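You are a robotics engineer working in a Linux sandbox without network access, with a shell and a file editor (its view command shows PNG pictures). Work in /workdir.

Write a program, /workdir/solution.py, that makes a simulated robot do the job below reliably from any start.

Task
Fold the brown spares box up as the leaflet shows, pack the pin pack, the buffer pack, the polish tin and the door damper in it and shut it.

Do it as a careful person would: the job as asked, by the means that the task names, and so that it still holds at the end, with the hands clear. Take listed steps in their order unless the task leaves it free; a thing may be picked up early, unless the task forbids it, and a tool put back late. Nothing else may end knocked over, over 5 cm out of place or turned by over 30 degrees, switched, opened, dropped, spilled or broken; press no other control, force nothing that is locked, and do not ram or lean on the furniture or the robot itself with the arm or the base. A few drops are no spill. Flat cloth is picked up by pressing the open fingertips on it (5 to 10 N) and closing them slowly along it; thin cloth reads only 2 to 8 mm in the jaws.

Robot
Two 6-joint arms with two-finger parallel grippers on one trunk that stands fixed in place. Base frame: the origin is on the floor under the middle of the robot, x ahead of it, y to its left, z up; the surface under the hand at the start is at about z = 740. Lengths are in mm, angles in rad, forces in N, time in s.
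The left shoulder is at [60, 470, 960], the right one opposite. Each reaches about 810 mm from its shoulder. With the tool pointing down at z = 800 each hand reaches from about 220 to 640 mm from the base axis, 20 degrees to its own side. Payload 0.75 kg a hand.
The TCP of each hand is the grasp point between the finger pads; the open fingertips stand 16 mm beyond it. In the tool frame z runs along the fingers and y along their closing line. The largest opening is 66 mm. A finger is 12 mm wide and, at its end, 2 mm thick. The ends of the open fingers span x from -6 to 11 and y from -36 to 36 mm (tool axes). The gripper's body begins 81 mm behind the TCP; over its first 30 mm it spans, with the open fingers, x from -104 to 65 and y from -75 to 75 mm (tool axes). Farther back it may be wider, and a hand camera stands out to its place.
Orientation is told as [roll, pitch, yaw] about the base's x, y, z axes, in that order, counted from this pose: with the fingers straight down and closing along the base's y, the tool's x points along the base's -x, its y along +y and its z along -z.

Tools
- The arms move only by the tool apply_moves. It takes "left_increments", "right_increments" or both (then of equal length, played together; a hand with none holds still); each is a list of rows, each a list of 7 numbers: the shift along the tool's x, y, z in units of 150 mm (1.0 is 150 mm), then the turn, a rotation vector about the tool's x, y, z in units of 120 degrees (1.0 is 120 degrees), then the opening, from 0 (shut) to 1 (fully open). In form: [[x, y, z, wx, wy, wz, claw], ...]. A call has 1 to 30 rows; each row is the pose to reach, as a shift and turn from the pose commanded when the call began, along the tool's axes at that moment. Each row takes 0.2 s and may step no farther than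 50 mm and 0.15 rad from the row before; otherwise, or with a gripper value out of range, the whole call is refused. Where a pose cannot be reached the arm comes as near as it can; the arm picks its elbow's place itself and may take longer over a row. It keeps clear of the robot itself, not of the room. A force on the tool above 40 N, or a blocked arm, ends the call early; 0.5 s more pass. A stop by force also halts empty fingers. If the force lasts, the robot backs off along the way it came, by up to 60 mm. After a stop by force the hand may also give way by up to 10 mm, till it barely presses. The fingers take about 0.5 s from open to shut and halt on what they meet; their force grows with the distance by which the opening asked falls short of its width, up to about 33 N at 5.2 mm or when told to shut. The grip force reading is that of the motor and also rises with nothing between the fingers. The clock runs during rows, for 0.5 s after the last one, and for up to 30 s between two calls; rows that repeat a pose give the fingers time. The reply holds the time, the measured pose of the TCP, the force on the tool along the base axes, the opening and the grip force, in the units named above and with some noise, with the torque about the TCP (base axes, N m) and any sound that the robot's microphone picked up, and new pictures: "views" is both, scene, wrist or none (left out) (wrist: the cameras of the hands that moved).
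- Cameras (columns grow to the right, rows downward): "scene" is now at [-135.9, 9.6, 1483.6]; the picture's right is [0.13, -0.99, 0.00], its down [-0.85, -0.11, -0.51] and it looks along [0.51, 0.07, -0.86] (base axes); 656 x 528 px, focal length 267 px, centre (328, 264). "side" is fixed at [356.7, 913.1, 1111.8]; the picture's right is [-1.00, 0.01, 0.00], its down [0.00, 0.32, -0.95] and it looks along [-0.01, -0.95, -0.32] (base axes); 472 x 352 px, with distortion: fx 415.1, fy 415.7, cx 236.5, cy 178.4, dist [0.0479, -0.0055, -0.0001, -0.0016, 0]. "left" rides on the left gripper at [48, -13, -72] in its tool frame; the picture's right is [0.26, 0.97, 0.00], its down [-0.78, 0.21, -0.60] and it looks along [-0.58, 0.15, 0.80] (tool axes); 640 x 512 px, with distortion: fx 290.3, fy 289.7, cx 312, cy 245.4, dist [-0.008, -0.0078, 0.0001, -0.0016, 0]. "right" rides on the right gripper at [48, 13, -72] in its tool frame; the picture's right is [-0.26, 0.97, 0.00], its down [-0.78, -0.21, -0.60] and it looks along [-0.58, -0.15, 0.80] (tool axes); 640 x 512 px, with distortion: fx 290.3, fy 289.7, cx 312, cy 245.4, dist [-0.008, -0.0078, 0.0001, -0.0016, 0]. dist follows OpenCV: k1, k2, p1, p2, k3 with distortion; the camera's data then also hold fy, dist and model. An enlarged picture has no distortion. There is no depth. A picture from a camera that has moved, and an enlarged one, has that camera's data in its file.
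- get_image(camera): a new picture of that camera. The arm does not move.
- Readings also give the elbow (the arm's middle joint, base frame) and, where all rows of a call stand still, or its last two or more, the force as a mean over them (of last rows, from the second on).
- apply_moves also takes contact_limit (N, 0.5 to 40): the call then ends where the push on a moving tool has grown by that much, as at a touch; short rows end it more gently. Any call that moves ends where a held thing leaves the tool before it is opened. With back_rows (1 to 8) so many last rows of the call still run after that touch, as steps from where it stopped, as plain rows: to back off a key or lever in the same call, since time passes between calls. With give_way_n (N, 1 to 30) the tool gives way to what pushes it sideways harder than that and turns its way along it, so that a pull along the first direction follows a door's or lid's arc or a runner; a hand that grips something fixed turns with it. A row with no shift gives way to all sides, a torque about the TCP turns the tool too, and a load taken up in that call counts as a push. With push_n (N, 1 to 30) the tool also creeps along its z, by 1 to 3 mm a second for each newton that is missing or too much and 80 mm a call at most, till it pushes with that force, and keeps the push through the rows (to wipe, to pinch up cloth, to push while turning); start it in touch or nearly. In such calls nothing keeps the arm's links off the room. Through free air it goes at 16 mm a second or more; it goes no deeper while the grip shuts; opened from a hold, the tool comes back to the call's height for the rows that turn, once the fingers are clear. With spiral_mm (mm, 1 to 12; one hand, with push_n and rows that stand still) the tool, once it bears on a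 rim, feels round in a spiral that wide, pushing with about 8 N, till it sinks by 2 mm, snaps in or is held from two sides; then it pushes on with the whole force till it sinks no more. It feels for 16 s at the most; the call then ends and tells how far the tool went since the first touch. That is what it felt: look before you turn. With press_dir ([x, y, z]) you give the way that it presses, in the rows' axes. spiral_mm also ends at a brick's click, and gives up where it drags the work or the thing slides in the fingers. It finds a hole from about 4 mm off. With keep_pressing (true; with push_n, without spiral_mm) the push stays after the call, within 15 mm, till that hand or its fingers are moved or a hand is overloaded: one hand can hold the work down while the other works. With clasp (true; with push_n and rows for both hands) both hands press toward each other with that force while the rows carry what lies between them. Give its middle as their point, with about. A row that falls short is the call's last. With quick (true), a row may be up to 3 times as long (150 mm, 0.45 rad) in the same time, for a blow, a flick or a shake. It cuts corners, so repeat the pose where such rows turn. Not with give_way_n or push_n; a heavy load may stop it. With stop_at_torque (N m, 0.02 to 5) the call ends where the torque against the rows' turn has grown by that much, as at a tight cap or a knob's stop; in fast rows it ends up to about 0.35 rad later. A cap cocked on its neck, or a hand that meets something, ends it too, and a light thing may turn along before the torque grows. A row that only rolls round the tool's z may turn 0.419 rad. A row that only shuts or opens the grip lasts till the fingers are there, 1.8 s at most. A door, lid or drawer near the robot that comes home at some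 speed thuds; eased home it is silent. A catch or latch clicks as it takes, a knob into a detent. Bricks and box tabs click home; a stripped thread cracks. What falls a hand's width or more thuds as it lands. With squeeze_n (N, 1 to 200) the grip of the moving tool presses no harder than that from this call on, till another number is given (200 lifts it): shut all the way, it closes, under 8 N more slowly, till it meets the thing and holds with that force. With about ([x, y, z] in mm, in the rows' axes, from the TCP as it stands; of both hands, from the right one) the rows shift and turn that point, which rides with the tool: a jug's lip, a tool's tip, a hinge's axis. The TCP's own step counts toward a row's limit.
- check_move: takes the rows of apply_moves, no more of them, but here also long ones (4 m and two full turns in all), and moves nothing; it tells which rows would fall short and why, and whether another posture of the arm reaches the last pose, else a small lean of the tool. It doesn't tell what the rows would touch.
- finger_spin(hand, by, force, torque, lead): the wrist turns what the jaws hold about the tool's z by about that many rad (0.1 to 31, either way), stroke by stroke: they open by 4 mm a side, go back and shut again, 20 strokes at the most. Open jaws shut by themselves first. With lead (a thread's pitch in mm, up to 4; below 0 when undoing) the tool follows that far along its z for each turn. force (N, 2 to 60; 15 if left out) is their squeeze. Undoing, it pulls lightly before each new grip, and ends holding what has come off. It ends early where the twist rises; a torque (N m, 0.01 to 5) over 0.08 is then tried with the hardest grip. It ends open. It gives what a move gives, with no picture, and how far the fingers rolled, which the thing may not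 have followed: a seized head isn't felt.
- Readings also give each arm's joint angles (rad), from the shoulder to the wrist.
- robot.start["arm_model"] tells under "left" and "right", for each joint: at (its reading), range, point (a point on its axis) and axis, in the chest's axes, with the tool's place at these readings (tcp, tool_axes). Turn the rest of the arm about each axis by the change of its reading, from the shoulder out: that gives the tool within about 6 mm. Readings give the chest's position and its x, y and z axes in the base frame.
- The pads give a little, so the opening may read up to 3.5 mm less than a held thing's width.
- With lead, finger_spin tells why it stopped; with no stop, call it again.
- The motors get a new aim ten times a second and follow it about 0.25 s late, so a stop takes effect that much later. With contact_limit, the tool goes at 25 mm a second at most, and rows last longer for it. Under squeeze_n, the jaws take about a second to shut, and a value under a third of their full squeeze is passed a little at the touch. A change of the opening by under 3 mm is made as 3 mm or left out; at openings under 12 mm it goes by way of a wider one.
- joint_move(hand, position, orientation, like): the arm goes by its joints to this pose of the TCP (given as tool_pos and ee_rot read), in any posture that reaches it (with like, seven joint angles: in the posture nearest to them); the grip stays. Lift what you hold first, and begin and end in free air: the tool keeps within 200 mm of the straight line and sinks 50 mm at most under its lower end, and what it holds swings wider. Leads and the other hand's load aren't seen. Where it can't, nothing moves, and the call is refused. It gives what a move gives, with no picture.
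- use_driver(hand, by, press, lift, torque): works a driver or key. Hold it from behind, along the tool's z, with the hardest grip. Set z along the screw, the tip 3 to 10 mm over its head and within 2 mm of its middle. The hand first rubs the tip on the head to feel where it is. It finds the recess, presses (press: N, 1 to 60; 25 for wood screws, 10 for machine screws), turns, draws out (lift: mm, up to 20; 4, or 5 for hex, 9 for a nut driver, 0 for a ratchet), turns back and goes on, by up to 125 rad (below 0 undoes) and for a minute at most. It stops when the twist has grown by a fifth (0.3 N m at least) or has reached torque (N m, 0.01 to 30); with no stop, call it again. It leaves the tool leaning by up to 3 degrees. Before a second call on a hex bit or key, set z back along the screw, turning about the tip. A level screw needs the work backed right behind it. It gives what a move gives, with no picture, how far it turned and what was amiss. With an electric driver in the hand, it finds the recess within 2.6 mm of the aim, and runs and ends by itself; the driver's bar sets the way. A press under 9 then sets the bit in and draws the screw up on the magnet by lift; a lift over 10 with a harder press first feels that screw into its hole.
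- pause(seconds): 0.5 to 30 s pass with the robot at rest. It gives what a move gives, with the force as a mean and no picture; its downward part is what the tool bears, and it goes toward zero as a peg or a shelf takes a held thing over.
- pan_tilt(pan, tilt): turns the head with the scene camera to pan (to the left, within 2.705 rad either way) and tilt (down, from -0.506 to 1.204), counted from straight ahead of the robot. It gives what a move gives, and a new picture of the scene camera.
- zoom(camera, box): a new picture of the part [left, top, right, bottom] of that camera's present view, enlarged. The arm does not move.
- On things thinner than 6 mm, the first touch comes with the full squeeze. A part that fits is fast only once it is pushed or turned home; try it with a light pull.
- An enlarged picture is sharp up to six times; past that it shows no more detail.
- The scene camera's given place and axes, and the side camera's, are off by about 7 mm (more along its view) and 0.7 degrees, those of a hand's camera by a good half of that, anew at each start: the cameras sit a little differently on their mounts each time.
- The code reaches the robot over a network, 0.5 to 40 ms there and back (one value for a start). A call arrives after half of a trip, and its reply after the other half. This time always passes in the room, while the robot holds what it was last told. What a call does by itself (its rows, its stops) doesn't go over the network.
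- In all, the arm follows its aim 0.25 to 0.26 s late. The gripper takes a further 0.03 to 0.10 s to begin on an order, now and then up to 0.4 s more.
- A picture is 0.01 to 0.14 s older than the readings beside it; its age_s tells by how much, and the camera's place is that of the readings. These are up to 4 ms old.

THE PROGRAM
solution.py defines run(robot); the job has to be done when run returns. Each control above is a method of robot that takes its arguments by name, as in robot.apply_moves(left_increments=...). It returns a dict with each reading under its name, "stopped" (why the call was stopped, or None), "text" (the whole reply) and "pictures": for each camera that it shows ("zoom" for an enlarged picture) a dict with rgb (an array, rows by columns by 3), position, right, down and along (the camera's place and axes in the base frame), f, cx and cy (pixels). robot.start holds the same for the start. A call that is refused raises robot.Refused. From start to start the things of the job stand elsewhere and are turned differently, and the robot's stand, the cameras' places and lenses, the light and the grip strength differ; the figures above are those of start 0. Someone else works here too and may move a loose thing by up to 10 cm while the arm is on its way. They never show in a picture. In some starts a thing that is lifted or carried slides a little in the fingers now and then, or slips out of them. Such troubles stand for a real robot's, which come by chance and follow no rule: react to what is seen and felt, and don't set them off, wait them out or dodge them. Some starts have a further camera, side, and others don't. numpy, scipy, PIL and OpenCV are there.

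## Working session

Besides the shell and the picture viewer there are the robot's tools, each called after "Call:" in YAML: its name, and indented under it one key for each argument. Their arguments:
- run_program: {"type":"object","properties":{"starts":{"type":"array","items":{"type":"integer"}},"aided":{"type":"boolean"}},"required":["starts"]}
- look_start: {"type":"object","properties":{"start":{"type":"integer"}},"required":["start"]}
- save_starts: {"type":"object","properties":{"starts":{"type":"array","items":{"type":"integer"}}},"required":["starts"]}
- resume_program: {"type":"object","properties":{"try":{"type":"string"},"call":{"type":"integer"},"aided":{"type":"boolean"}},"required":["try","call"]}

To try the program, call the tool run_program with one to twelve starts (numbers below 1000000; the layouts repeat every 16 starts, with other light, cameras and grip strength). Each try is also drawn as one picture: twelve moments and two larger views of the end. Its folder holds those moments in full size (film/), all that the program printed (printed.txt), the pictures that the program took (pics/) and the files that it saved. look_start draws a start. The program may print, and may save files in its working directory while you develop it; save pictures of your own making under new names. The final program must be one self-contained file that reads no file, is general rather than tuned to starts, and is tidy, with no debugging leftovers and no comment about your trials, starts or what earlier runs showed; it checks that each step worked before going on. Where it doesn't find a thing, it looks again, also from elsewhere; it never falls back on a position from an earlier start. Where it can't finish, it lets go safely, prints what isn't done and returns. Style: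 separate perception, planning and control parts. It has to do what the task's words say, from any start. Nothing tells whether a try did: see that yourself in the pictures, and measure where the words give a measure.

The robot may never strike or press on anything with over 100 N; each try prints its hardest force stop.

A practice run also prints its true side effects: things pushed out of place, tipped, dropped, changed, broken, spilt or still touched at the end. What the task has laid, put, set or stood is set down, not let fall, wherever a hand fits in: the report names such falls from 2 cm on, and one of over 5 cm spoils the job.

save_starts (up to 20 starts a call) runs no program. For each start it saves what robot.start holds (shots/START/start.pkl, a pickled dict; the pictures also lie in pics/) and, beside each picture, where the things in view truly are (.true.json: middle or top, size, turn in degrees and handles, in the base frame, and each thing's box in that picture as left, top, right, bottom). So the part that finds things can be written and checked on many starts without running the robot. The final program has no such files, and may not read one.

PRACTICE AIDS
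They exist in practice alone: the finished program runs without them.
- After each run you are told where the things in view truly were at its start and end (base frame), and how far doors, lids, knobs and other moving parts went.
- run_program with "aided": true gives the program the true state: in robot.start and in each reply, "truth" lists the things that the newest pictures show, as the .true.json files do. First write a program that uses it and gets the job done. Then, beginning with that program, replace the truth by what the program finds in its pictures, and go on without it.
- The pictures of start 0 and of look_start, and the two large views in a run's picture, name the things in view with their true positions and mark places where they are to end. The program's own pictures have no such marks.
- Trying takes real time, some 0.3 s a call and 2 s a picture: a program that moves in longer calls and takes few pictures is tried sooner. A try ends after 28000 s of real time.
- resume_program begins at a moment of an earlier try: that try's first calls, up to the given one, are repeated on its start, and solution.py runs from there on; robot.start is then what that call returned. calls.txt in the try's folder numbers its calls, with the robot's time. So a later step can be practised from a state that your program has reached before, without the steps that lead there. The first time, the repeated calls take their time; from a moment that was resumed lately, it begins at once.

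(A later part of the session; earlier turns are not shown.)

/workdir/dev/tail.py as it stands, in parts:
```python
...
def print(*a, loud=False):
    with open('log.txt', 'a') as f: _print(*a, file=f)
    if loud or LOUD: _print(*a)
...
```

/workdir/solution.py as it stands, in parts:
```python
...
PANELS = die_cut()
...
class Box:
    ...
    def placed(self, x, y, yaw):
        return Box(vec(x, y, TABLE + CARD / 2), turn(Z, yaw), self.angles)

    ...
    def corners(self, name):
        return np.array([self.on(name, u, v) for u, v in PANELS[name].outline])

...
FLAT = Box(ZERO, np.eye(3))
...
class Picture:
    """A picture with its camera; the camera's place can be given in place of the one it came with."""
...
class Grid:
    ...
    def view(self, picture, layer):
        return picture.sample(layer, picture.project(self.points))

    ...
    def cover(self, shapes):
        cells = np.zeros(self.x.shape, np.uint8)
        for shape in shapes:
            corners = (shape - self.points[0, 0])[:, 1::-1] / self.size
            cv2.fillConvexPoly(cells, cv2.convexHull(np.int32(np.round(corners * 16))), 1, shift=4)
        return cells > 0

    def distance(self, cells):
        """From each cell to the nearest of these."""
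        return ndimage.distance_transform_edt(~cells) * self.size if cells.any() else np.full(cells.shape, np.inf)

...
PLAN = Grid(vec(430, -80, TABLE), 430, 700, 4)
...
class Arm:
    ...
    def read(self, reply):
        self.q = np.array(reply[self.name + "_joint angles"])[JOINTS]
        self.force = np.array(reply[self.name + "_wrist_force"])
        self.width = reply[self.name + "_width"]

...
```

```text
truly, at the start (base frame, mm): brown spares box middle [416.0, -169.0, 741.0], turned -162.0 degrees; pin pack middle [567.0, 215.0, 750.0], turned -64.0 degrees; brown spares box inside top [416.0, -171.0, 743.0], turned -162.0 degrees; buffer pack middle [430.0, 109.0, 749.0], turned -111.0 degrees; polish tin middle [561.0, 129.0, 749.0], turned -4.0 degrees; door damper middle [598.0, 33.0, 748.0], turned -105.0 degrees; brown spares box front wall middle [383.0, -67.0, 741.0], turned to -0.0 degrees (shut 90.0, open 0.0); brown spares box right front ear middle [267.0, -104.0, 741.0], turned to -0.0 degrees (shut 90.0, open 0.0); brown spares box wall top middle [374.0, -39.0, 741.0], turned to -0.0 degrees (shut 90.0, open 0.0); brown spares box inner wall middle [366.0, -12.0, 741.0], turned to -0.0 degrees (shut 90.0, open 0.0); brown spares box right side middle [299.0, -206.0, 741.0], turned to 0.0 degrees (shut 90.0, open 0.0); brown spares box left front ear middle [499.0, -30.0, 741.0], turned to -0.0 degrees (shut 90.0, open 0.0); brown spares box left side middle [532.0, -132.0, 741.0], turned to 0.0 degrees (shut 90.0, open 0.0); brown spares box back wall middle [448.0, -271.0, 741.0], turned to -0.0 degrees (shut 90.0, open 0.0); brown spares box right back ear middle [332.0, -308.0, 741.0], turned to 0.0 degrees (shut 90.0, open 0.0);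 brown spares box left back ear middle [564.0, -234.0, 741.0], turned to 0.0 degrees (shut 90.0, open 0.0)
truly, at the end (base frame, mm): brown spares box middle [369.0, 37.0, 741.0], turned 179.0 degrees; pin pack middle [567.0, 215.0, 750.0], turned -64.0 degrees; brown spares box inside top [369.0, 35.0, 743.0], turned 179.0 degrees; buffer pack middle [431.0, 213.0, 749.0], turned -35.0 degrees; polish tin middle [405.0, -5.0, 752.0], turned -64.0 degrees; door damper middle [657.0, 35.0, 748.0], turned -108.0 degrees; brown spares box lid flap middle [365.0, -218.0, 884.0], turned to 1.4 degrees (shut 90.0, open 0.0); brown spares box lid middle [366.0, -146.0, 818.0], turned to 11.5 degrees (shut 90.0, open 0.0); brown spares box right lid wing middle [255.0, -147.0, 821.0], turned to 0.1 degrees (shut 90.0, open 0.0); brown spares box left lid wing middle [478.0, -150.0, 821.0], turned to 0.1 degrees (shut 90.0, open 0.0); brown spares box wall top middle [370.0, 115.0, 793.0], turned to 83.8 degrees (shut 90.0, open 0.0); brown spares box front wall middle [370.0, 119.0, 767.0], turned to 89.5 degrees (shut 90.0, open 0.0); brown spares box right front ear middle [303.0, 116.0, 767.0], turned to 89.6 degrees (shut 90.0, open 0.0); brown spares box inner wall middle [370.0, 112.0, 768.0], turned to 95.3 degrees (shut 90.0, open 0.0); brown spares box left front ear middle [437.0, 114.0, 767.0], turned to 89.6 degrees (shut 90.0, open 0.0)
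truly, parts that move: brown spares box front wall turns from 90 (shut) to 0 (open) degrees: -0 at the start, -0 to 90.5 on the way, 89.5 at the end; brown spares box right front ear turns from 90 (shut) to 0 (open) degrees: -0 at the start, -62.4 to 149.6 on the way, 89.6 at the end; brown spares box wall top turns from 90 (shut) to 0 (open) degrees: -0 at the start, -0.1 to 97.6 on the way, 83.8 at the end; brown spares box inner wall turns from 90 (shut) to 0 (open) degrees: -0 at the start, -1.5 to 109.3 on the way, 95.3 at the end; brown spares box right side turns from 90 (shut) to 0 (open) degrees: 0 at the start, 0 to 155.9 on the way, 90 at the end; brown spares box left front ear turns from 90 (shut) to 0 (open) degrees: -0 at the start, -71.1 to 146.9 on the way, 89.6 at the end; brown spares box left side turns from 90 (shut) to 0 (open) degrees: 0 at the start, 0 to 158.7 on the way, 90 at the end; brown spares box back wall turns from 90 (shut) to 0 (open) degrees: -0 at the start, -0.9 to 82.8 on the way, 30.4 at the end
Stopped: the door damper is out of reach. Not done: pack the things, fold the flap and the wings in, shut the lid.

start 262: the program ran to its end; ended at 1193 s after 722 calls; force stops 0; side effects: none; picture: runs/121_start262/film.png
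truly, at the start (base frame, mm): brown spares box middle [442.0, -177.0, 741.0], turned -175.0 degrees; pin pack middle [330.0, 127.0, 750.0], turned -34.0 degrees; brown spares box inside top [442.0, -179.0, 743.0], turned -175.0 degrees; buffer pack middle [370.0, 229.0, 749.0], turned -3.0 degrees; polish tin middle [556.0, 228.0, 749.0], turned -139.0 degrees; door damper middle [444.0, 97.0, 748.0], turned -21.0 degrees; brown spares box right front ear middle [311.0, -80.0, 741.0], turned to -0.0 degrees (shut 90.0, open 0.0); brown spares box right side middle [320.0, -188.0, 741.0], turned to 0.0 degrees (shut 90.0, open 0.0); brown spares box front wall middle [433.0, -70.0, 741.0], turned to -0.0 degrees (shut 90.0, open 0.0); brown spares box wall top middle [431.0, -42.0, 741.0], turned to -0.0 degrees (shut 90.0, open 0.0); brown spares box inner wall middle [428.0, -13.0, 741.0], turned to -0.0 degrees (shut 90.0, open 0.0); brown spares box right back ear middle [330.0, -294.0, 741.0], turned to 0.0 degrees (shut 90.0, open 0.0); brown spares box back wall middle [451.0, -284.0, 741.0], turned to -0.0 degrees (shut 90.0, open 0.0); brown spares box left front ear middle [555.0, -60.0, 741.0], turned to -0.0 degrees (shut 90.0, open 0.0); brown spares box left side middle [564.0, -167.0, 741.0], turned to 0.0 degrees (shut 90.0, open 0.0); leaflet middle [688.0, -141.0, 873.0], turned -86.0 degrees
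truly, at the end (base frame, mm): brown spares box middle [383.0, 51.0, 741.0], turned 180.0 degrees; pin pack middle [421.0, 72.0, 753.0], turned -90.0 degrees; brown spares box inside top [383.0, 49.0, 743.0], turned 180.0 degrees; buffer pack middle [347.0, 72.0, 752.0], turned -90.0 degrees; polish tin middle [419.0, 11.0, 752.0], turned 162.0 degrees; door damper middle [361.0, 14.0, 751.0], turned 0.0 degrees; brown spares box wall top middle [384.0, 129.0, 793.0], turned to 83.1 degrees (shut 90.0, open 0.0); brown spares box front wall middle [384.0, 132.0, 767.0], turned to 89.5 degrees (shut 90.0, open 0.0); brown spares box right front ear middle [317.0, 129.0, 767.0], turned to 89.6 degrees (shut 90.0, open 0.0); brown spares box inner wall middle [384.0, 125.0, 768.0], turned to 96.0 degrees (shut 90.0, open 0.0); brown spares box lid flap middle [384.0, 121.0, 766.0], turned to 85.3 degrees (shut 90.0, open 0.0); brown spares box left front ear middle [451.0, 129.0, 767.0], turned to 89.6 degrees (shut 90.0, open 0.0)
truly, parts that move: brown spares box right front ear turns from 90 (shut) to 0 (open) degrees: -0 at the start, -70.8 to 150.9 on the way, 89.6 at the end; brown spares box right side turns from 90 (shut) to 0 (open) degrees: 0 at the start, 0 to 158.5 on the way, 90.2 at the end; brown spares box front wall turns from 90 (shut) to 0 (open) degrees: -0 at the start, -0 to 90.5 on the way, 89.5 at the end; brown spares box wall top turns from 90 (shut) to 0 (open) degrees: -0 at the start, -0.1 to 98.4 on the way, 83.1 at the end; brown spares box inner wall turns from 90 (shut) to 0 (open) degrees: -0 at the start, -1.5 to 109.3 on the way, 96 at the end; brown spares box right back ear turns from 90 (shut) to 0 (open) degrees: 0 at the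 start, -70.8 to 157 on the way, 89.5 at the end; brown spares box back wall turns from 90 (shut) to 0 (open) degrees: -0 at the start, -0.5 to 90.6 on the way, 87.7 at the end; brown spares box left front ear turns from 90 (shut) to 0 (open) degrees: -0 at the start, -65.4 to 144.9 on the way, 89.6 at the end
The box is folded, packed and shut.

start 263: the program ran to its end; ended at 1170 s after 692 calls; force stops 0; side effects: none; picture: runs/121_start263/film.png
truly, at the start (base frame, mm): brown spares box middle [332.0, -94.0, 741.0], turned 155.0 degrees; pin pack middle [526.0, 213.0, 750.0], turned -97.0 degrees; brown spares box inside top [331.0, -95.0, 743.0], turned 155.0 degrees; buffer pack middle [553.0, 88.0, 749.0], turned 89.0 degrees; polish tin middle [321.0, 257.0, 749.0], turned 172.0 degrees; door damper middle [534.0, 323.0, 748.0], turned -114.0 degrees; brown spares box right side middle [221.0, -42.0, 741.0], turned to 0.0 degrees (shut 90.0, open 0.0); brown spares box right front ear middle [266.0, 55.0, 741.0], turned to -0.0 degrees (shut 90.0, open 0.0); brown spares box front wall middle [377.0, 4.0, 741.0], turned to -0.0 degrees (shut 90.0, open 0.0); brown spares box wall top middle [389.0, 30.0, 741.0], turned to -0.0 degrees (shut 90.0, open 0.0); brown spares box inner wall middle [401.0, 56.0, 741.0], turned to -0.0 degrees (shut 90.0, open 0.0); brown spares box right back ear middle [176.0, -139.0, 741.0], turned to 0.0 degrees (shut 90.0, open 0.0); brown spares box back wall middle [287.0, -191.0, 741.0], turned to -0.0 degrees (shut 90.0, open 0.0); brown spares box left side middle [443.0, -145.0, 741.0], turned to 0.0 degrees (shut 90.0, open 0.0); brown spares box left front ear middle [488.0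, -47.0, 741.0], turned to -0.0 degrees (shut 90.0, open 0.0); brown spares box left back ear middle [398.0, -242.0, 741.0], turned to 0.0 degrees (shut 90.0, open 0.0)
truly, at the end (base frame, mm): brown spares box middle [379.0, 47.0, 741.0], turned -179.0 degrees; pin pack middle [417.0, 68.0, 753.0], turned -89.0 degrees; brown spares box inside top [379.0, 46.0, 743.0], turned -179.0 degrees; buffer pack middle [342.0, 71.0, 752.0], turned -89.0 degrees; polish tin middle [418.0, 7.0, 752.0], turned 127.0 degrees; door damper middle [343.0, 11.0, 751.0], turned -179.0 degrees; brown spares box wall top middle [379.0, 126.0, 793.0], turned to 80.0 degrees (shut 90.0, open 0.0); brown spares box front wall middle [378.0, 129.0, 767.0], turned to 89.5 degrees (shut 90.0, open 0.0); brown spares box right front ear middle [311.0, 125.0, 767.0], turned to 89.6 degrees (shut 90.0, open 0.0); brown spares box inner wall middle [379.0, 122.0, 769.0], turned to 99.1 degrees (shut 90.0, open 0.0); brown spares box lid flap middle [379.0, 117.0, 766.0], turned to 85.5 degrees (shut 90.0, open 0.0); brown spares box left front ear middle [446.0, 126.0, 767.0], turned to 89.6 degrees (shut 90.0, open 0.0)
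truly, parts that move: brown spares box right side turns from 90 (shut) to 0 (open) degrees: 0 at the start, 0 to 157.9 on the way, 90 at the end; brown spares box right front ear turns from 90 (shut) to 0 (open) degrees: -0 at the start, -68.8 to 148.2 on the way, 89.6 at the end; brown spares box front wall turns from 90 (shut) to 0 (open) degrees: -0 at the start, -0 to 90.5 on the way, 89.5 at the end; brown spares box wall top turns from 90 (shut) to 0 (open) degrees: -0 at the start, -0.1 to 98.2 on the way, 80 at the end; brown spares box inner wall turns from 90 (shut) to 0 (open) degrees: -0 at the start, -1.5 to 110 on the way, 99.1 at the end; brown spares box right back ear turns from 90 (shut) to 0 (open) degrees: 0 at the start, -68.8 to 157.1 on the way, 89.5 at the end; brown spares box back wall turns from 90 (shut) to 0 (open) degrees: -0 at the start, -0.9 to 90.5 on the way, 87.7 at the end; brown spares box left side turns from 90 (shut) to 0 (open) degrees: 0 at the start, 0 to 158.7 on the way, 90 at the end
The box is folded, packed and shut.
```

```bash
cd /workdir; cat runs/121_start257/calls.txt | cut -c1-200; ls runs/121_start257/pics; grep -n "def take_bearings" -A50 src/e_job.py; grep -n "def survey" -A50 src/*.py
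```

```text
1 2.8 s apply_moves
2 3.5 s joint_move
3 4.3 s joint_move
4 5.5 s pan_tilt
5 5.5 s zoom
6 6.0 s zoom
7 7.0 s apply_moves
8 8.0 s pan_tilt
9 8.0 s zoom
10 8.6 s zoom
11 9.5 s apply_moves
12 10.6 s pan_tilt
13 10.7 s zoom
14 11.2 s zoom
15 12.1 s apply_moves
16 13.4 s pan_tilt
17 13.4 s zoom
18 14.0 s zoom
19 14.9 s apply_moves
20 15.6 s apply_moves
000_left.json
000_left.png
000_right.json
000_right.png
000_scene.json
000_scene.png
000_side.json
000_side.png
004_scene.json
004_scene.png
005_zoom.json
005_zoom.png
006_zoom.json
006_zoom.png
008_scene.json
008_scene.png
009_zoom.json
009_zoom.png
010_zoom.json
010_zoom.png
012_scene.json
012_scene.png
013_zoom.json
013_zoom.png
014_zoom.json
014_zoom.png
016_scene.json
016_scene.png
017_zoom.json
017_zoom.png
018_zoom.json
018_zoom.png
129:    def take_bearings(self, pan, tilt):
130-        """Uses the flat blank as a target that ties both arms and all cameras together."""
131-        sight = self.sight
132-        sight.turn_head(pan, tilt)
133-        before = sight.search(FLAT.placed(400, -60, 180))
134-        sight.register(before, before)
135-        views = []
136-        for arm in self.hands.both:
137-            for p, R in viewpoints(arm, before.at(0, 60)):
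138-                self.travel({arm: Aim(p, R, OPEN)})
139-                self.hands.move({arm: [Aim()]}, rest=1)
140-                reply = self.hands.take(self.robot.get_image(camera=arm.name))
141-                views.append((arm, arm.q, Picture(reply["pictures"][arm.name])))
142-            self.withdraw()
143-        sight.confirm(before)
144-        errors, blank = calibrate(views, before)
145-        sight.register(blank, before)
146-        for arm in self.hands.both:
147-            arm.errors = errors[arm.name]
148-            arm.rebase()
149-        self.box, self.room = blank, Room(sight.table(), blank)
150-        self.find(KINDS)
151-
152-    def find(self, wanted=()):
153-        """Brings the things' places up to date, and searches with the hands for a wanted one that is hidden."""
154-        seen = find_things(self.sight.table(), self.room)
155-        if any(name not in seen for name in wanted):
156-            seen |= find_things(self.sight.close_up(self.box, ["base"], 70), self.room)
157-        for arm in self.hands.both:
158-            if all(name in seen for name in wanted):
159-                break
160-            for p, R in lookouts(arm, self.room):
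161-                seen = find_things(self.view_from(arm, p, R), self.room, least_white=1.2) | seen
162-                if all(name in seen for name in wanted):
163-                    break
164-            self.withdraw()
165-        self.things |= seen
166-        for name in wanted:
167-            if name not in self.things:
168-                raise Trouble(f"the {name} is not to be seen")
169-            if name not in seen:
170-                self.recover(name, self.things[name].p)
171-
172-    def others(self, name):
173-        return [thing for other, thing in self.things.items() if other != name]
174-
175-    def obstacles(self, name):
176-        """The shapes of the other things and of the walls."""
177-        walls = ("near side", "far side", "front wall", "inner wall") if self.box.locked else ()
178-        return [other.footprint() for other in self.others(name)] + [self.box.corners(wall) for wall in walls]
179-
src/e_job.py:119:    def survey(self):
src/e_job.py-120-        self.withdraw()
src/e_job.py-121-        for pan, tilt in ((0, 0.95), (0, 0.95), (0.25, 1.05), (-0.25, 1.05)):
src/e_job.py-122-            try:
src/e_job.py-123-                return self.take_bearings(pan, tilt)
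src/e_job.py-124-            except Trouble as trouble:
src/e_job.py-125-                reason = str(trouble)
src/e_job.py-126-                self.withdraw()
src/e_job.py-127-        raise Trouble(reason)
src/e_job.py-128-
src/e_job.py-129-    def take_bearings(self, pan, tilt):
src/e_job.py-130-        """Uses the flat blank as a target that ties both arms and all cameras together."""
src/e_job.py-131-        sight = self.sight
src/e_job.py-132-        sight.turn_head(pan, tilt)
src/e_job.py-133-        before = sight.search(FLAT.placed(400, -60, 180))
src/e_job.py-134-        sight.register(before, before)
src/e_job.py-135-        views = []
src/e_job.py-136-        for arm in self.hands.both:
src/e_job.py-137-            for p, R in viewpoints(arm, before.at(0, 60)):
src/e_job.py-138-                self.travel({arm: Aim(p, R, OPEN)})
src/e_job.py-139-                self.hands.move({arm: [Aim()]}, rest=1)
src/e_job.py-140-                reply = self.hands.take(self.robot.get_image(camera=arm.name))
src/e_job.py-141-                views.append((arm, arm.q, Picture(reply["pictures"][arm.name])))
src/e_job.py-142-            self.withdraw()
src/e_job.py-143-        sight.confirm(before)
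src/e_job.py-144-        errors, blank = calibrate(views, before)
src/e_job.py-145-        sight.register(blank, before)
src/e_job.py-146-        for arm in self.hands.both:
src/e_job.py-147-            arm.errors = errors[arm.name]
src/e_job.py-148-            arm.rebase()
src/e_job.py-149-        self.box, self.room = blank, Room(sight.table(), blank)
src/e_job.py-150-        self.find(KINDS)
src/e_job.py-151-
src/e_job.py-152-    def find(self, wanted=()):
src/e_job.py-153-        """Brings the things' places up to date, and searches with the hands for a wanted one that is hidden."""
src/e_job.py-154-        seen = find_things(self.sight.table(), self.room)
src/e_job.py-155-        if any(name not in seen for name in wanted):
src/e_job.py-156-            seen |= find_things(self.sight.close_up(self.box, ["base"], 70), self.room)
src/e_job.py-157-        for arm in self.hands.both:
src/e_job.py-158-            if all(name in seen for name in wanted):
src/e_job.py-159-                break
src/e_job.py-160-            for p, R in lookouts(arm, self.room):
src/e_job.py-161-                seen = find_things(self.view_from(arm, p, R), self.room, least_white=1.2) | seen
src/e_job.py-162-                if all(name in seen for name in wanted):
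src/e_job.py-163-                    break
src/e_job.py-164-            self.withdraw()
src/e_job.py-165-        self.things |= seen
src/e_job.py-166-        for name in wanted:
src/e_job.py-167-            if name not in self.things:
src/e_job.py-168-                raise Trouble(f"the {name} is not to be seen")
src/e_job.py-169-            if name not in seen:
```

View /workdir/runs/121_start257/film.png

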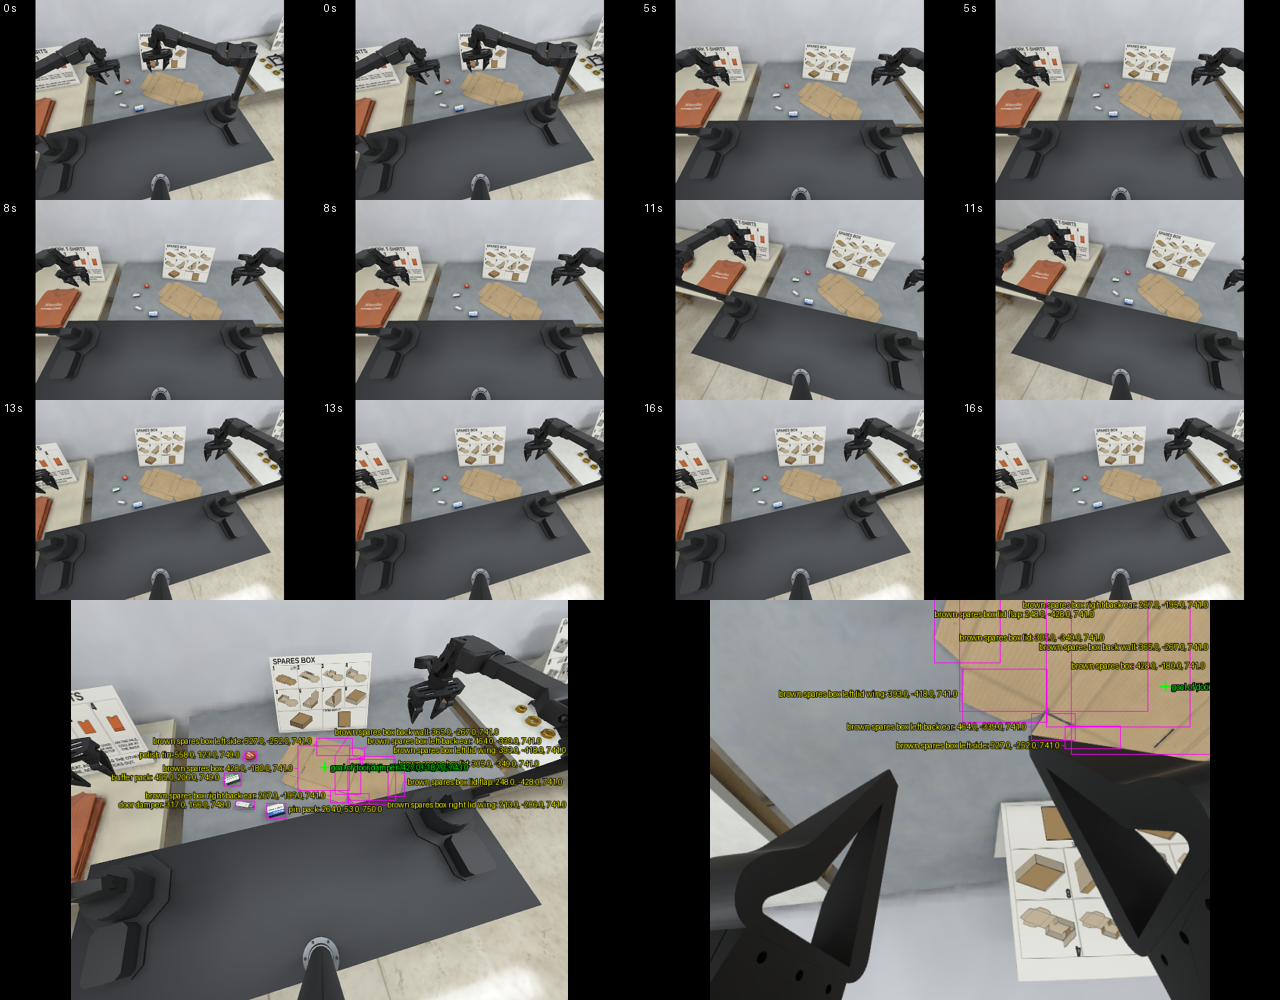

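```bash
cd /workdir && sed -n 1,345p src/b_sight.py
```

```text
# ---------------------------------------------------------------- perception

class Picture:
    """A picture with its camera; the camera's place can be given in place of the one it came with."""

    def __init__(self, data, place=None):
        self.rgb = cv2.GaussianBlur(data["rgb"].astype(np.float32), (0, 0), 0.7)
        self.p, self.R = place or (vec(*data["position"]),
                                   squared_up(np.array([data["right"], data["down"], data["along"]]).T))
        self.f = vec(data["f"], data.get("fy", data["f"]))
        self.centre = vec(data["cx"], data["cy"])
        self.dist = data.get("dist", (0, 0, 0, 0))

    @cached_property
    def robot(self):
        """The pixels that show the black robot."""
        high, low = self.rgb.max(2), self.rgb.min(2)
        dark = (high < 0.45 * np.percentile(self.rgb[..., 0], 90)) & (excess(high, low) < 0.16)
        dark &= excess(self.rgb[..., 1], self.rgb[..., 0]) < 0.07
        return cv2.dilate(cv2.morphologyEx(np.uint8(dark), cv2.MORPH_OPEN, np.ones((9, 9))), np.ones((9, 9))) > 0

    @cached_property
    def colours(self):
        return np.where(self.robot[..., None], np.nan, self.rgb)

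    @cached_property
    def brown(self):
        """How much each pixel has of the card's colour."""
        return excess(self.colours[..., 0], self.colours[..., 2])

    @cached_property
    def slope(self):
        """The relative change of brightness to the right and downward."""
        return np.dstack(np.gradient(np.log(self.colours[..., 0] + 30))[::-1])

    def project(self, points):
        c = (np.asarray(points) - self.p) @ self.R
        x, y = (c[..., i] / np.maximum(c[..., 2], 1) for i in (0, 1))
        k1, k2, p1, p2 = self.dist[:4]
        r2 = np.minimum(x * x + y * y, 3)
        k = 1 + k1 * r2 + k2 * r2 * r2
        return np.stack([x * k + 2 * p1 * x * y + p2 * (r2 + 2 * x * x),
                         y * k + p1 * (r2 + 2 * y * y) + 2 * p2 * x * y], -1) * self.f + self.centre

    def cast(self, points, height):
        """Where the points appear to lie on the level plane at that height."""
        rays = points - self.p
        return self.p + rays * (height - self.p[2]) / rays[..., 2:]

    @staticmethod
    def sample(layer, pixels):
        pixels = np.float32(np.clip(pixels - 0.5, -9, 9999))
        return cv2.remap(layer, pixels[..., 0], pixels[..., 1], cv2.INTER_LINEAR,
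                         borderMode=cv2.BORDER_CONSTANT, borderValue=[np.nan] * 3)

    def normals(self, points, directions):
        """The pixels of points on an edge, and the edge's normal in the picture."""
        pixels = self.project(points)
        along = self.project(points + directions * 0.1) - pixels
        return pixels, along[:, ::-1] * (1, -1) / (np.linalg.norm(along, axis=1, keepdims=True) + 1e-9)


def excess(one, other):
    return (one - other) / (one + other + 30)


class Grid:
    """Square cells on a level plane, as seen from above."""

    def __init__(self, centre, half_x, half_y, size):
        self.size = size
        xs, ys = (np.arange(-(half // size), half // size + 1) * size for half in (half_x, half_y))
        self.points = centre + np.stack(np.broadcast_arrays(xs[:, None], ys[None, :], 0), -1)
        self.x, self.y, self.z = self.points[..., 0], self.points[..., 1], centre[2]

    def view(self, picture, layer):
        return picture.sample(layer, picture.project(self.points))

    def index(self, points):
        steps = np.round((np.asarray(points) - self.points[0, 0]) / self.size).astype(int)
        return tuple(np.clip(steps[..., i], 0, self.x.shape[i] - 1) for i in (0, 1))

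    def cover(self, shapes):
        cells = np.zeros(self.x.shape, np.uint8)
        for shape in shapes:
            corners = (shape - self.points[0, 0])[:, 1::-1] / self.size
            cv2.fillConvexPoly(cells, cv2.convexHull(np.int32(np.round(corners * 16))), 1, shift=4)
        return cells > 0

    def distance(self, cells):
        """From each cell to the nearest of these."""
        return ndimage.distance_transform_edt(~cells) * self.size if cells.any() else np.full(cells.shape, np.inf)

    def match(self, evidence, patterns):
        """The score, point and key of the pattern that fits best."""
        results = []
        for key, pattern in patterns.items():
            padded = np.pad(np.float32(evidence), len(pattern) // 2)
            _, score, _, (j, i) = cv2.minMaxLoc(cv2.matchTemplate(padded, np.float32(pattern), cv2.TM_CCORR))
            results.append((score, self.points[i, j], key))
        return max(results, key=lambda result: result[0])


PLAN = Grid(vec(430, -80, TABLE), 430, 700, 4)
ON_TABLE = (20, 20, 1e-3, 1e-3, 1e-3, 6)
IN_SPACE = (30, 30, 30, 6, 6, 6)


def outline(picture, box):
    """The edge points that stand against the background, and their outward steps of one pixel."""
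    points, directions = box.edges()
    rays = points - picture.p
    steps = np.cross(directions, rays)
    steps *= (rays @ picture.R[:, 2] / picture.f[0] / (np.linalg.norm(steps, axis=1) + 1e-9))[:, None]
    free = [np.isinf(box.first_hit(picture.p, points + steps * k)) for k in (0.2, -0.2)]
    index = np.flatnonzero((free[0] != free[1]) & (rays @ picture.R[:, 2] > 30))
    return index, directions[index], (steps * np.where(free[0], 1, -1)[:, None])[index]


def find_outline(picture, box, reach):
    """Seeks the card's outline across the expected one: which points, their normals, and where along them."""
    index, directions, steps = outline(picture, box)
    points = box.edges()[0][index]
    pixels, normals = picture.normals(points, directions)
    normals *= np.sign(np.sum(normals * (picture.project(points + steps) - pixels), 1))[:, None]
    offsets = np.arange(-reach - 2, reach + 2.01, 0.5)
    profiles = picture.sample(picture.brown, pixels[:, None] + normals[:, None] * offsets[:, None])
    falls, offsets = np.nan_to_num(profiles[:, :-4] - profiles[:, 4:]), offsets[2:-2]
    best = np.argmax(falls[:, 1:-1] * (1 - 0.3 * np.abs(offsets[1:-1]) / reach), 1) + 1
    before, peak, after = (falls[np.arange(len(best)), best + k] for k in (-1, 0, 1))
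    offset = offsets[best] + 0.25 * np.clip((before - after) / np.minimum(before - 2 * peak + after, -1e-6), -2, 2)
    seen = np.isfinite(picture.sample(picture.brown, pixels[:, None]))[:, 0]
    for k in (3, max(reach, 5)):
        seen &= np.isinf(box.first_hit(picture.p, points + steps * k))
    found = seen & (peak > 0.05) & (before > 0) & (after > 0)
    return index[found], normals[found], (np.sum(pixels * normals, 1) + offset)[found], seen.sum()


def align(picture, box, freedom, reaches, hinges=()):
    """Moves and bends the model onto the card's outline; also tells how many points fit, and what share."""
    sigma = vec(*freedom, *[10] * len(hinges))
    for reach in reaches:
        index, normals, goals, seen = find_outline(picture, box, reach)

        def across(change):
            return np.sum(picture.project(box.nudged(change, hinges).edges()[0][index]) * normals, 1)

        now = across(np.zeros(len(sigma)))
        J = np.array([across(probe * 0.01) - now for probe in np.eye(len(sigma))]).T * 100
        change = np.zeros(len(sigma))
        for power in (1, 2, 2, 2):
            weights = (1 + ((goals - now - J @ change) * 4 / reach) ** 2) ** -power
            change = np.linalg.solve(J.T @ (J * weights[:, None]) + np.diag(reach ** 2 / sigma ** 2),
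                                     J.T @ (weights * (goals - now)))
        fitting = np.sum(np.abs(goals - now - J @ change) < 2)
        box = box.nudged(change, hinges)
    return box, fitting, fitting / max(seen, 1)


def edge_score(picture, box, names, unexplained):
    """How well the visible edges of these panels meet those edges in the picture that are yet to be explained."""
    points, directions = box.edges(names)
    pixels, normals = picture.normals(points, directions)
    slopes = np.abs(np.sum(picture.sample(picture.slope, pixels[:, None])[:, 0] * normals, 1))
    scores = (np.minimum(slopes, 0.09) - 0.025) * picture.sample(unexplained, pixels[:, None])[:, 0]
    return np.nansum(scores[box.first_hit(picture.p, points) > 0.997])


def read_hinges(picture, box, greatest):
    """The model with a hinge, or a hinge and the next one, at the angles that the picture shows."""
    moving, unexplained = carried_by(next(iter(greatest))), np.ones(picture.brown.shape, np.float32)
    for x, y in picture.project(box.edges([name for name in PANELS if name not in moving])[0]):
        cv2.circle(unexplained, (int(x), int(y)), 4, 0, -1)
    ranges = [np.arange(LEAST[name], most + 1, 1.5 * (len(greatest) - i))
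              for i, (name, most) in enumerate(greatest.items())]
    models = (box.folded(dict(zip(greatest, angles))) for angles in product(*ranges))
    return max(models, key=lambda model: edge_score(picture, model, moving, unexplained))


def shows_card(picture, points):
    """Whether there is card at most of these points, as far as they are in view."""
    brown = picture.sample(picture.brown, picture.project(points)[:, None])
    return np.sum(brown > 0.125) > np.sum(brown < 0.125)


def search_box(picture, box, yaws):
    """The place at which the model's shape best covers what is brown."""
    around = Grid(vec(*box.p[:2], TABLE), 400, 400, PLAN.size)
    patterns = {}
    for yaw in yaws:
        model = box.placed(*box.p[:2], yaw)
        cover = around.cover([picture.cast(model.corners(name), TABLE) for name in PANELS])
        patterns[yaw] = 2.0 * cover - (around.distance(cover) < 25)
    _, p, yaw = PLAN.match(np.nan_to_num(np.clip((PLAN.view(picture, picture.brown) - 0.15) * 12, -1, 1)), patterns)
    return box.placed(*p[:2], yaw)


def camera_place(picture, box, guess, reaches):
    """Where the camera must be for the flat blank, which it sees near the guess, to lie as given; or None."""
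    seen, fitting, share = align(picture, guess, IN_SPACE, reaches)
    if fitting < 70 or share < 0.7:
        return None
    back = box.R @ seen.R.T
    return box.p + back @ (picture.p - seen.p), back @ picture.R


def calibrate(views, blank):
    """The errors of both arms and the blank's true pose, from views of it by the hands' cameras."""
    def unpack(x):
        return {"left": x[3:15], "right": x[15:]}, blank.placed(*(vec(*blank.p[:2], blank.yaw) + x[:3]))

    def misfit(x):
        (errors, box), terms = unpack(x), [x / spread]
        for (arm, q, picture), p, R in measured:
            (p1, R1), p2, R2 = arm.camera(picture, q, errors[arm.name]), box.p + box.R @ p, box.R @ R
            terms += [(p1 - p2 + (R1 - R2) @ (100 * Z)) / 0.8, to_vector(R1 @ R2.T) / 0.003]
        return np.concatenate(terms)

    spread = vec(12, 12, 1, *([0.04] * 6 + [4] * 3 + [0.007] * 3) * 2)
    x = np.zeros(len(spread))
    for reaches in ((45, 32, 22, 14, 9, 6, 4, 3), (32, 22, 14, 9, 6, 4, 3), (16, 10, 6, 4, 3, 3)):
        (errors, box), measured = unpack(x), []
        for arm, q, picture in views:
            corrected = copy(picture)
            corrected.p, corrected.R = arm.camera(picture, q, errors[arm.name])
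            place = camera_place(corrected, box, box, reaches)
            if place:
                measured.append(((arm, q, picture), box.R.T @ (place[0] - box.p), box.R.T @ place[1]))
        fit = least_squares(misfit, x, x_scale=spread, loss="soft_l1", f_scale=2)
        x = fit.x
    counts = [sum(view[0].name == name for view, _, _ in measured) for name in ("left", "right")]
    if min(counts) < 4 or np.median(np.abs(fit.fun[len(x):])) > 1.5:
        raise Trouble("the hands' cameras do not agree on where the blank lies")
    return unpack(x)


class Room:
    """The table top: its near edge, and how far it is from each place to the rim and to what stands on it."""

    def __init__(self, picture, blank):
        rgb = PLAN.view(picture, picture.colours)
        off_card = PLAN.distance(PLAN.cover([blank.corners(name) for name in PANELS]))
        ratio = np.nan_to_num(rgb / np.nanmedian(rgb[(off_card > 12) & (off_card < 60)], 0))
        light = ratio.mean(2)
        grey = (light > 0.68) & (light < 1.24) & (np.ptp(ratio, axis=2) < 0.17 * light)
        parts = ndimage.label(ndimage.binary_opening(grey, np.ones((5, 5))))[0]
        table = np.isin(parts, parts[(off_card < 20) & (parts > 0)])
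        self.edge = np.percentile([PLAN.x[column, 0].min() for column in table.T if column.sum() > 40], 20)
        table |= (off_card < 10) & (PLAN.x >= self.edge)
        parts = ndimage.label(PLAN.cover([PLAN.points[table]]) & (light > 1.24) & (off_card > 4))[0]
        large = np.flatnonzero(np.bincount(parts.ravel())[1:] > 400) + 1
        self.standing = PLAN.cover([PLAN.points[parts == part] for part in large])
        table = ndimage.binary_fill_holes(ndimage.grey_closing(np.uint8(table), size=(25, 25))) & ~self.standing
        self.to_rim, self.to_standing = PLAN.distance(~table), PLAN.distance(self.standing)
        self.searched = np.logical_or.accumulate(table[::-1])[::-1]

    def depth(self, y):
        """How far out the table is clear."""
        return np.min(PLAN.x[:, 0], where=self.standing[:, PLAN.index((0, y, 0))[1]], initial=PLAN.x.max())


def true_colours(picture, room, grid):
    """The colours of the cells, without the cast that the grey table has in this picture."""
    rgb = PLAN.view(picture, picture.colours)[room.searched]
    grey = rgb[np.abs(excess(rgb[:, 0], rgb[:, 2])) < 0.15]
    tint = np.median(grey / grey.mean(1, keepdims=True).clip(1), 0) if len(grey) else 1
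    return grid.view(picture, picture.colours) / tint


def thing_evidence(picture, room, grid, colour, others):
    """For each cell, from -1 to 1: how much it looks like a part of a thing of that colour, or of its white label."""
    red, green, blue = cv2.split(true_colours(picture, room, grid))
    known = np.isfinite(green) & ~grid.cover([picture.cast(other.body(6), grid.z) for other in others])
    if not known.any():
        return np.zeros(known.shape)
    ground = cv2.medianBlur(np.uint8(np.where(known, green, np.median(green[known]))), int(50 / grid.size) * 2 + 1)
    white = (green > 1.2 * ground) & (excess(red, blue) < 0.14)
    masks = {"red": excess(red, green) > 0.2,
             "green": (excess(green, red) > 0.06) & (excess(green, blue) > 0.03),
             "blue": (excess(blue, red) > 0.14) & (excess(blue, green) > 0.06)}

    def close_to(mask):
        return cv2.blur(np.float32(mask), (int(56 / grid.size),) * 2) > 0.02

    if colour == "white":
        part = white
        for label in {"green", "blue"} - {other.kind.colour for other in others}:
            part = part & ~close_to(masks[label])
    else:
        part = masks[colour] | white & close_to(masks[colour])
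        known |= masks[colour]
    return ndimage.grey_closing(2.0 * part - 1, size=int(6 / grid.size) * 2 + 1) * known


def thing_pattern(picture, thing, size):
    """What a thing's top and the ground about it should add to the score, as this camera sees them."""
    kind = thing.kind
    base, top = thing.shape(kind.length - size, kind.width - size), thing.p + Z * kind.height
    grid = Grid(top, 66, 66, size)
    face, body = (grid.cover([picture.cast(np.vstack([base + Z * kind.height, base + Z * low]), top[2])])
                  for low in (kind.height - kind.band, 0))
    around = (grid.distance(body) <= 6) & ~body
    return face / face.sum() - 0.5 * around / around.sum()


def best_match(picture, room, kind, centre, reach, others=()):
    """The likeliest pose of a thing that lies flat within reach of a point, and its score, which is 1.5 at most."""
    thing = Thing(kind, vec(*picture.p[:2], TABLE), 0)
    grid, yaws = Grid(vec(*centre[:2], TABLE + kind.height), *reach, 3), range(0, 180, 15)
    for _ in range(2):
        evidence = thing_evidence(picture, room, grid, kind.colour, others)
        behind = picture.cast(grid.points, TABLE)
        over_table = room.searched[PLAN.index(grid.points)] & room.searched[PLAN.index(behind)]
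        patterns = {yaw: thing_pattern(picture, thing._replace(yaw=yaw), grid.size)
                    for yaw in ([0] if thing.round else yaws)}
        score, p, yaw = grid.match(np.where(over_table, evidence, np.minimum(evidence, 0)), patterns)
        thing = Thing(kind, vec(*p[:2], TABLE), yaw)
        grid, yaws = Grid(p, 75, 75, 1), range(yaw - 22, yaw + 23, 2)
    return thing, score


def find_things(picture, room, least_white=0.7):
    """Those of the things that the picture shows."""
    found = {}
    for name, kind in KINDS.items():
        thing, score = best_match(picture, room, kind, (430, -80), (330, 640), found.values())
        if score > (least_white if kind.colour == "white" else 0.7):
            found[name] = thing
    return found


def find_again(picture, room, thing, others):
    """The exact pose of a thing that lies about where it is expected, or None."""
    seen, score = best_match(picture, room, thing.kind, thing.p, (60, 60), others)
    twist = 0 if thing.round else wrap(2 * (seen.yaw - thing.yaw)) / 2
    if score > 0.9 and norm(seen.p - thing.p) < 14 and abs(twist) < 14:
        return seen._replace(yaw=thing.yaw + twist)


def fit_flat(pictures, room, kind, near, others):
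    """The pose of a thing near a point, if the pictures agree that it lies flat; or None."""
    matches = [best_match(picture, room, kind, near, (60, 60), others) for picture in pictures]
    good = [thing for thing, score in matches if score > 0.9]
```

View /workdir/runs/121_start257/pics/006_zoom.png

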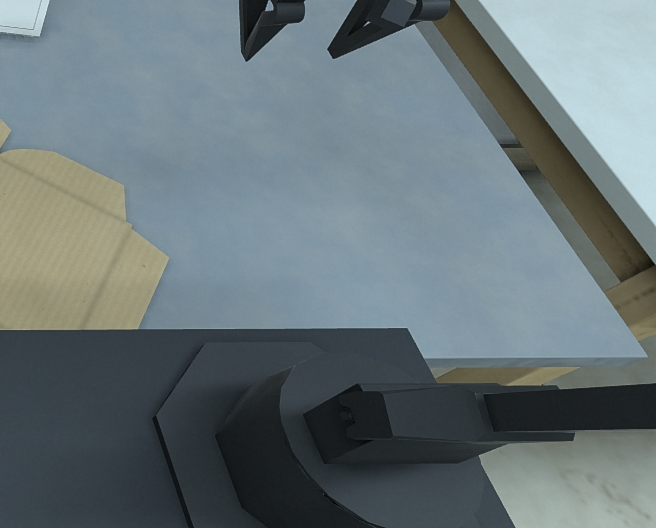

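```bash
cd /workdir && sed -n 345,470p src/b_sight.py; grep -n "brown\|excess(" src/*.py | grep -v "^src/b_sight.py:\(1[0-9]\|2[0-9]\):" | cut -c1-170
```

```text
    good = [thing for thing, score in matches if score > 0.9]
    if len(good) >= 3 and np.ptp([thing.p for thing in good], axis=0).max() < 6:
        return Tumbled(kind, good[0].p + Z * kind.height / 2, turn(Z, good[0].yaw))


def fit_tumbled(pictures, room, box, kind, near, others):
    """The pose of a thing that lies anyhow near a point, from what it covers in several pictures; or None."""
    grid, views = Grid(near, 120, 120, 2), []
    for picture in pictures:
        evidence = thing_evidence(picture, room, grid, kind.colour, others)
        walls = grid.cover([picture.cast(box.corners(name), grid.z) for name in PANELS if box.angles[name] > 60])
        views.append((picture, np.where(walls, np.maximum(evidence, -0.3), evidence)))
    coloured = kind._replace(height=kind.band or kind.height)

    def posed(x):
        return Tumbled(coloured, near + x[:3], to_matrix(x[3:]))

    def misfit(x):
        body = posed(x).body()
        return -sum(evidence[grid.cover([picture.cast(body, grid.z)])].sum() for picture, evidence in views)

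    fit = differential_evolution(misfit, [(-50, 50)] * 2 + [(-20, 35)] + [(-1.6, 1.6)] * 3,
                                 popsize=12, maxiter=120, tol=0.003, seed=0, polish=False)
    return posed(fit.x)._replace(kind=kind) if -fit.fun * grid.size ** 2 > 900 else None


class Sight:
    """Takes pictures with the head's camera and those of the hands, and follows the box in them."""

    TABLE_CORNERS = [vec(x, y, TABLE) for x in (150, 700) for y in (-560, 480)]

    def __init__(self, hands):
        self.hands, self.robot = hands, hands.robot
        self.overview = self.place = None

    def turn_head(self, pan, tilt):
        self.overview = Picture(self.hands.take(self.robot.pan_tilt(pan=pan, tilt=tilt))["pictures"]["scene"])
        self.place = None

    def register(self, blank, seen):
        """Takes the head's camera to be where it must be for the flat blank to lie as given rather than as seen."""
        self.place = camera_place(self.close_up(seen, margin=45), blank, seen, (25, 16, 10, 6, 4, 3, 3))
        if not self.place:
            raise Trouble("the head's camera does not make out the blank")
        self.overview.p, self.overview.R = self.place

    def zoom(self, points):
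        pixels, size = self.overview.project(points), vec(*self.overview.rgb.shape[1::-1])
        half = size / 2 * np.clip(np.max(np.ptp(pixels, axis=0) / size), 1 / 6, 1)
        middle = np.clip((pixels.min(0) + pixels.max(0)) / 2, half, size - half)
        reply = self.robot.zoom(camera="scene", box=np.r_[middle - half, middle + half].astype(int).tolist())
        return Picture(self.hands.take(reply)["pictures"]["zoom"], self.place)

    def table(self):
        return self.zoom(self.TABLE_CORNERS)

    def close_up(self, box, names=PANELS, margin=25):
        corners = np.vstack([box.corners(name) for name in names])
        return self.zoom(np.vstack([corners + margin * (X + Y), corners - margin * (X + Y)]))

    def from_hand(self, arm):
        picture = Picture(self.hands.take(self.robot.get_image(camera=arm.name))["pictures"][arm.name])
        picture.p, picture.R = arm.camera(picture, arm.q, arm.errors)
        return picture

    def search(self, box):
        picture = self.table()
        box = search_box(picture, box, range(0, 360, 4))
        return align(picture, box, ON_TABLE, (12, 8, 5, 4, 3))[0]

    def follow(self, box, *changed):
        """The box as it is now; changed gives sets of hinges that may have moved, with their greatest angles."""
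        changed = [hinges for hinges in changed if all(map(box.moves, hinges))]
        for _ in range(3):
            picture = self.close_up(box.folded({name: 0 for hinges in changed for name in hinges}))
            seen = align(picture, box, ON_TABLE, (24, 16, 10, 6, 4, 3))[0]
            for hinges in changed:
                seen = read_hinges(picture, seen, hinges)
            bent = [name for name in PANELS
                    if abs(seen.angles[name]) > 4 and any(name in group for group in (SAGGING, *changed))]
            seen, fitting, share = align(picture, seen, ON_TABLE, (8, 5, 4, 3), bent)
            if fitting > 60 and share > 0.55:
                return seen
            box = self.search(box)
        raise Trouble("the box is not to be seen")

    def confirm(self, box, hinges=(), within=8):
        """Makes sure that the box has not been moved while the hands were on their way; tells its exact place."""
        seen, fitting, share = align(self.close_up(box), box, ON_TABLE, (12, 8, 5, 3), hinges)
        if share < 0.4 or (fitting > 40 and norm(seen.p - box.p) + 2 * abs(wrap(seen.yaw - box.yaw)) > within):
            raise Trouble("the box has moved")
        return seen if fitting > 40 else box
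src/b_sight.py:31:        return excess(self.colours[..., 0], self.colours[..., 2])
src/b_sight.py:65:def excess(one, other):
src/b_sight.py:129:    profiles = picture.sample(picture.brown, pixels[:, None] + normals[:, None] * offsets[:, None])
src/b_sight.py:134:    seen = np.isfinite(picture.sample(picture.brown, pixels[:, None]))[:, 0]
src/b_sight.py:173:    moving, unexplained = carried_by(next(iter(greatest))), np.ones(picture.brown.shape, np.float32)
src/b_sight.py:184:    brown = picture.sample(picture.brown, picture.project(points)[:, None])
src/b_sight.py:185:    return np.sum(brown > 0.125) > np.sum(brown < 0.125)
src/b_sight.py:189:    """The place at which the model's shape best covers what is brown."""
src/b_sight.py:196:    _, p, yaw = PLAN.match(np.nan_to_num(np.clip((PLAN.view(picture, picture.brown) - 0.15) * 12, -1, 1)), patterns)
src/b_sight.py:267:    grey = rgb[np.abs(excess(rgb[:, 0], rgb[:, 2])) < 0.15]
src/b_sight.py:279:    white = (green > 1.2 * ground) & (excess(red, blue) < 0.14)
src/b_sight.py:280:    masks = {"red": excess(red, green) > 0.2,
src/b_sight.py:281:             "green": (excess(green, red) > 0.06) & (excess(green, blue) > 0.03),
src/b_sight.py:282:             "blue": (excess(blue, red) > 0.14) & (excess(blue, green) > 0.06)}
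```

```bash
cd /workdir && ls runs | awk -F_ '{print $1}' | sort -u | tr '\n' ' '; ls shots | tr '\n' ' '; cat runs/121_start257/pics/005_zoom.json; df -h /workdir | tail -1; nproc
```

```text
002 003 004 005 006 007 008 009 010 011 012 013 014 015 016 017 018 019 020 021 022 023 024 025 026 027 028 029 030 031 032 033 034 035 036 037 038 039 040 041 042 043 044 045 046 047 048 049 050 051 052 053 054 055 056 057 058 059 060 061 062 063 064 065 066 067 068 069 071 072 073 074 075 076 077 078 079 080 081 082 083 084 085 086 087 088 089 090 091 092 093 094 095 096 097 098 099 100 101 102 103 104 105 106 107 108 109 110 111 112 113 114 115 116 117 118 119 120 121 0 1 10 100 101 102 103 104 105 106 107 108 109 11 110 111 112 113 114 115 116 117 118 119 12 13 14 15 2 3 4 5 6 7 8 9 {"position": [-129.4, -0.1, 1489.8], "right": [-0.0009, -1.0, 0.0], "down": [-0.8124, 0.0007, -0.5831], "along": [0.5831, -0.0005, -0.8124], "f": 486.7, "cx": 304.0, "cy": 251.1, "age_s": 0.036}/dev/vda        252G  8.5G   73G  11% /
2
```

```bash
cd /workdir && cat > dev/colours.py <<'E'
import glob,json,re,sys,os
from PIL import Image
src=''.join(open(f).read() for f in sorted(glob.glob('/workdir/src/[a-e]_*.py'))); exec(compile(src,'solution.py','exec'))
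def load(f):
    d=json.load(open(f[:-3]+'json')); d['rgb']=np.array(Image.open(f).convert('RGB')); return d
def truth(s):
    T={}
    for f in glob.glob(f'/workdir/shots/{s%16}/pics/*.true.json'):
        d=json.load(open(f)); d=d if isinstance(d,list) else d.get('things',d)
        for t in d: T[t['name']]=t
    return T
def firsts():
    seen={}
    for r in sorted(glob.glob('/workdir/runs/*_start*')):
        s=int(r.split('start')[-1]); z=sorted(glob.glob(r+'/pics/*_zoom.png'))
        if z and int(os.path.basename(z[0]).split('_')[0])<9 and int(r.split('/')[-1][:3])>=60: seen[s]=(r,z[0])
    return seen
if __name__=='__main__':
    for s,(r,z) in sorted(firsts().items()):
        P=Picture(load(z)); b=truth(s)['brown spares box']; box=FLAT.placed(*b['centre'][:2],b['yaw'])
        cov=PLAN.cover([box.corners(n) for n in PANELS]); d=PLAN.distance(cov); inner=PLAN.distance(~cov)>20
        v=PLAN.view(P,P.brown); c=PLAN.view(P,P.colours)
        mid=(PLAN.x>200)&(PLAN.x<620)&(abs(PLAN.y+40)<480)
        print(s,'card %.3f table %.3f median %.3f  p90 %.3f'%(np.nanmedian(v[inner]),np.nanmedian(v[(d>25)&(d<70)]),np.nanmedian(v[mid]),np.nanpercentile(v[mid],90)),np.int32(np.nanmedian(c[inner],0)),np.int32(np.nanmedian(c[(d>25)&(d<70)],0)))
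E
python3 dev/colours.py | sort -k3 -n | awk 'NR<=14 || NR%6==0; END{print NR; print}'
```

```text
257 card 0.105 table -0.101 median -0.094  p90 0.108 [158 154 125] [120 140 152]
215 card 0.159 table -0.046 median -0.042  p90 0.160 [189 172 133] [146 158 162]
202 card 0.180 table -0.034 median -0.027  p90 0.183 [156 137 103] [116 122 126]
220 card 0.189 table -0.017 median -0.014  p90 0.191 [161 141 105] [123 128 128]
0 card 0.190 table -0.022 median -0.017  p90 0.193 [142 123  92] [105 110 111]
252 card 0.190 table -0.013 median -0.008  p90 0.194 [171 144 111] [130 131 135]
263 card 0.192 table -0.021 median -0.015  p90 0.194 [156 134 101] [119 122 125]
254 card 0.194 table -0.021 median -0.017  p90 0.195 [127 109  80] [95 99 99]
237 card 0.195 table -0.010 median -0.006  p90 0.198 [193 166 124] [148 151 152]
247 card 0.198 table -0.009 median -0.005  p90 0.199 [176 148 113] [136 136 139]
259 card 0.199 table -0.010 median 0.002  p90 0.202 [162 141 103] [124 129 127]
221 card 0.200 table -0.009 median -0.003  p90 0.203 [151 131  95] [115 118 118]
230 card 0.202 table -0.006 median 0.002  p90 0.205 [178 151 113] [137 137 139]
218 card 0.203 table -0.005 median 0.002  p90 0.206 [171 146 107] [129 131 132]
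248 card 0.211 table 0.008 median 0.035  p90 0.214 [165 142 102] [126 129 126]
229 card 0.220 table 0.013 median 0.020  p90 0.223 [181 150 110] [138 136 135]
246 card 0.224 table 0.016 median 0.023  p90 0.227 [175 146 105] [134 133 130]
233 card 0.234 table 0.027 median 0.035  p90 0.237 [176 146 103] [137 135 129]
241 card 0.241 table 0.037 median 0.043  p90 0.244 [174 145 100] [133 132 124]
214 card 0.260 table 0.056 median 0.062  p90 0.262 [171 140  94] [132 128 117]
249 card 0.286 table 0.084 median 0.092  p90 0.288 [178 137  92] [139 127 115]
54
249 card 0.286 table 0.084 median 0.092  p90 0.288 [178 137  92] [139 127 115]
```

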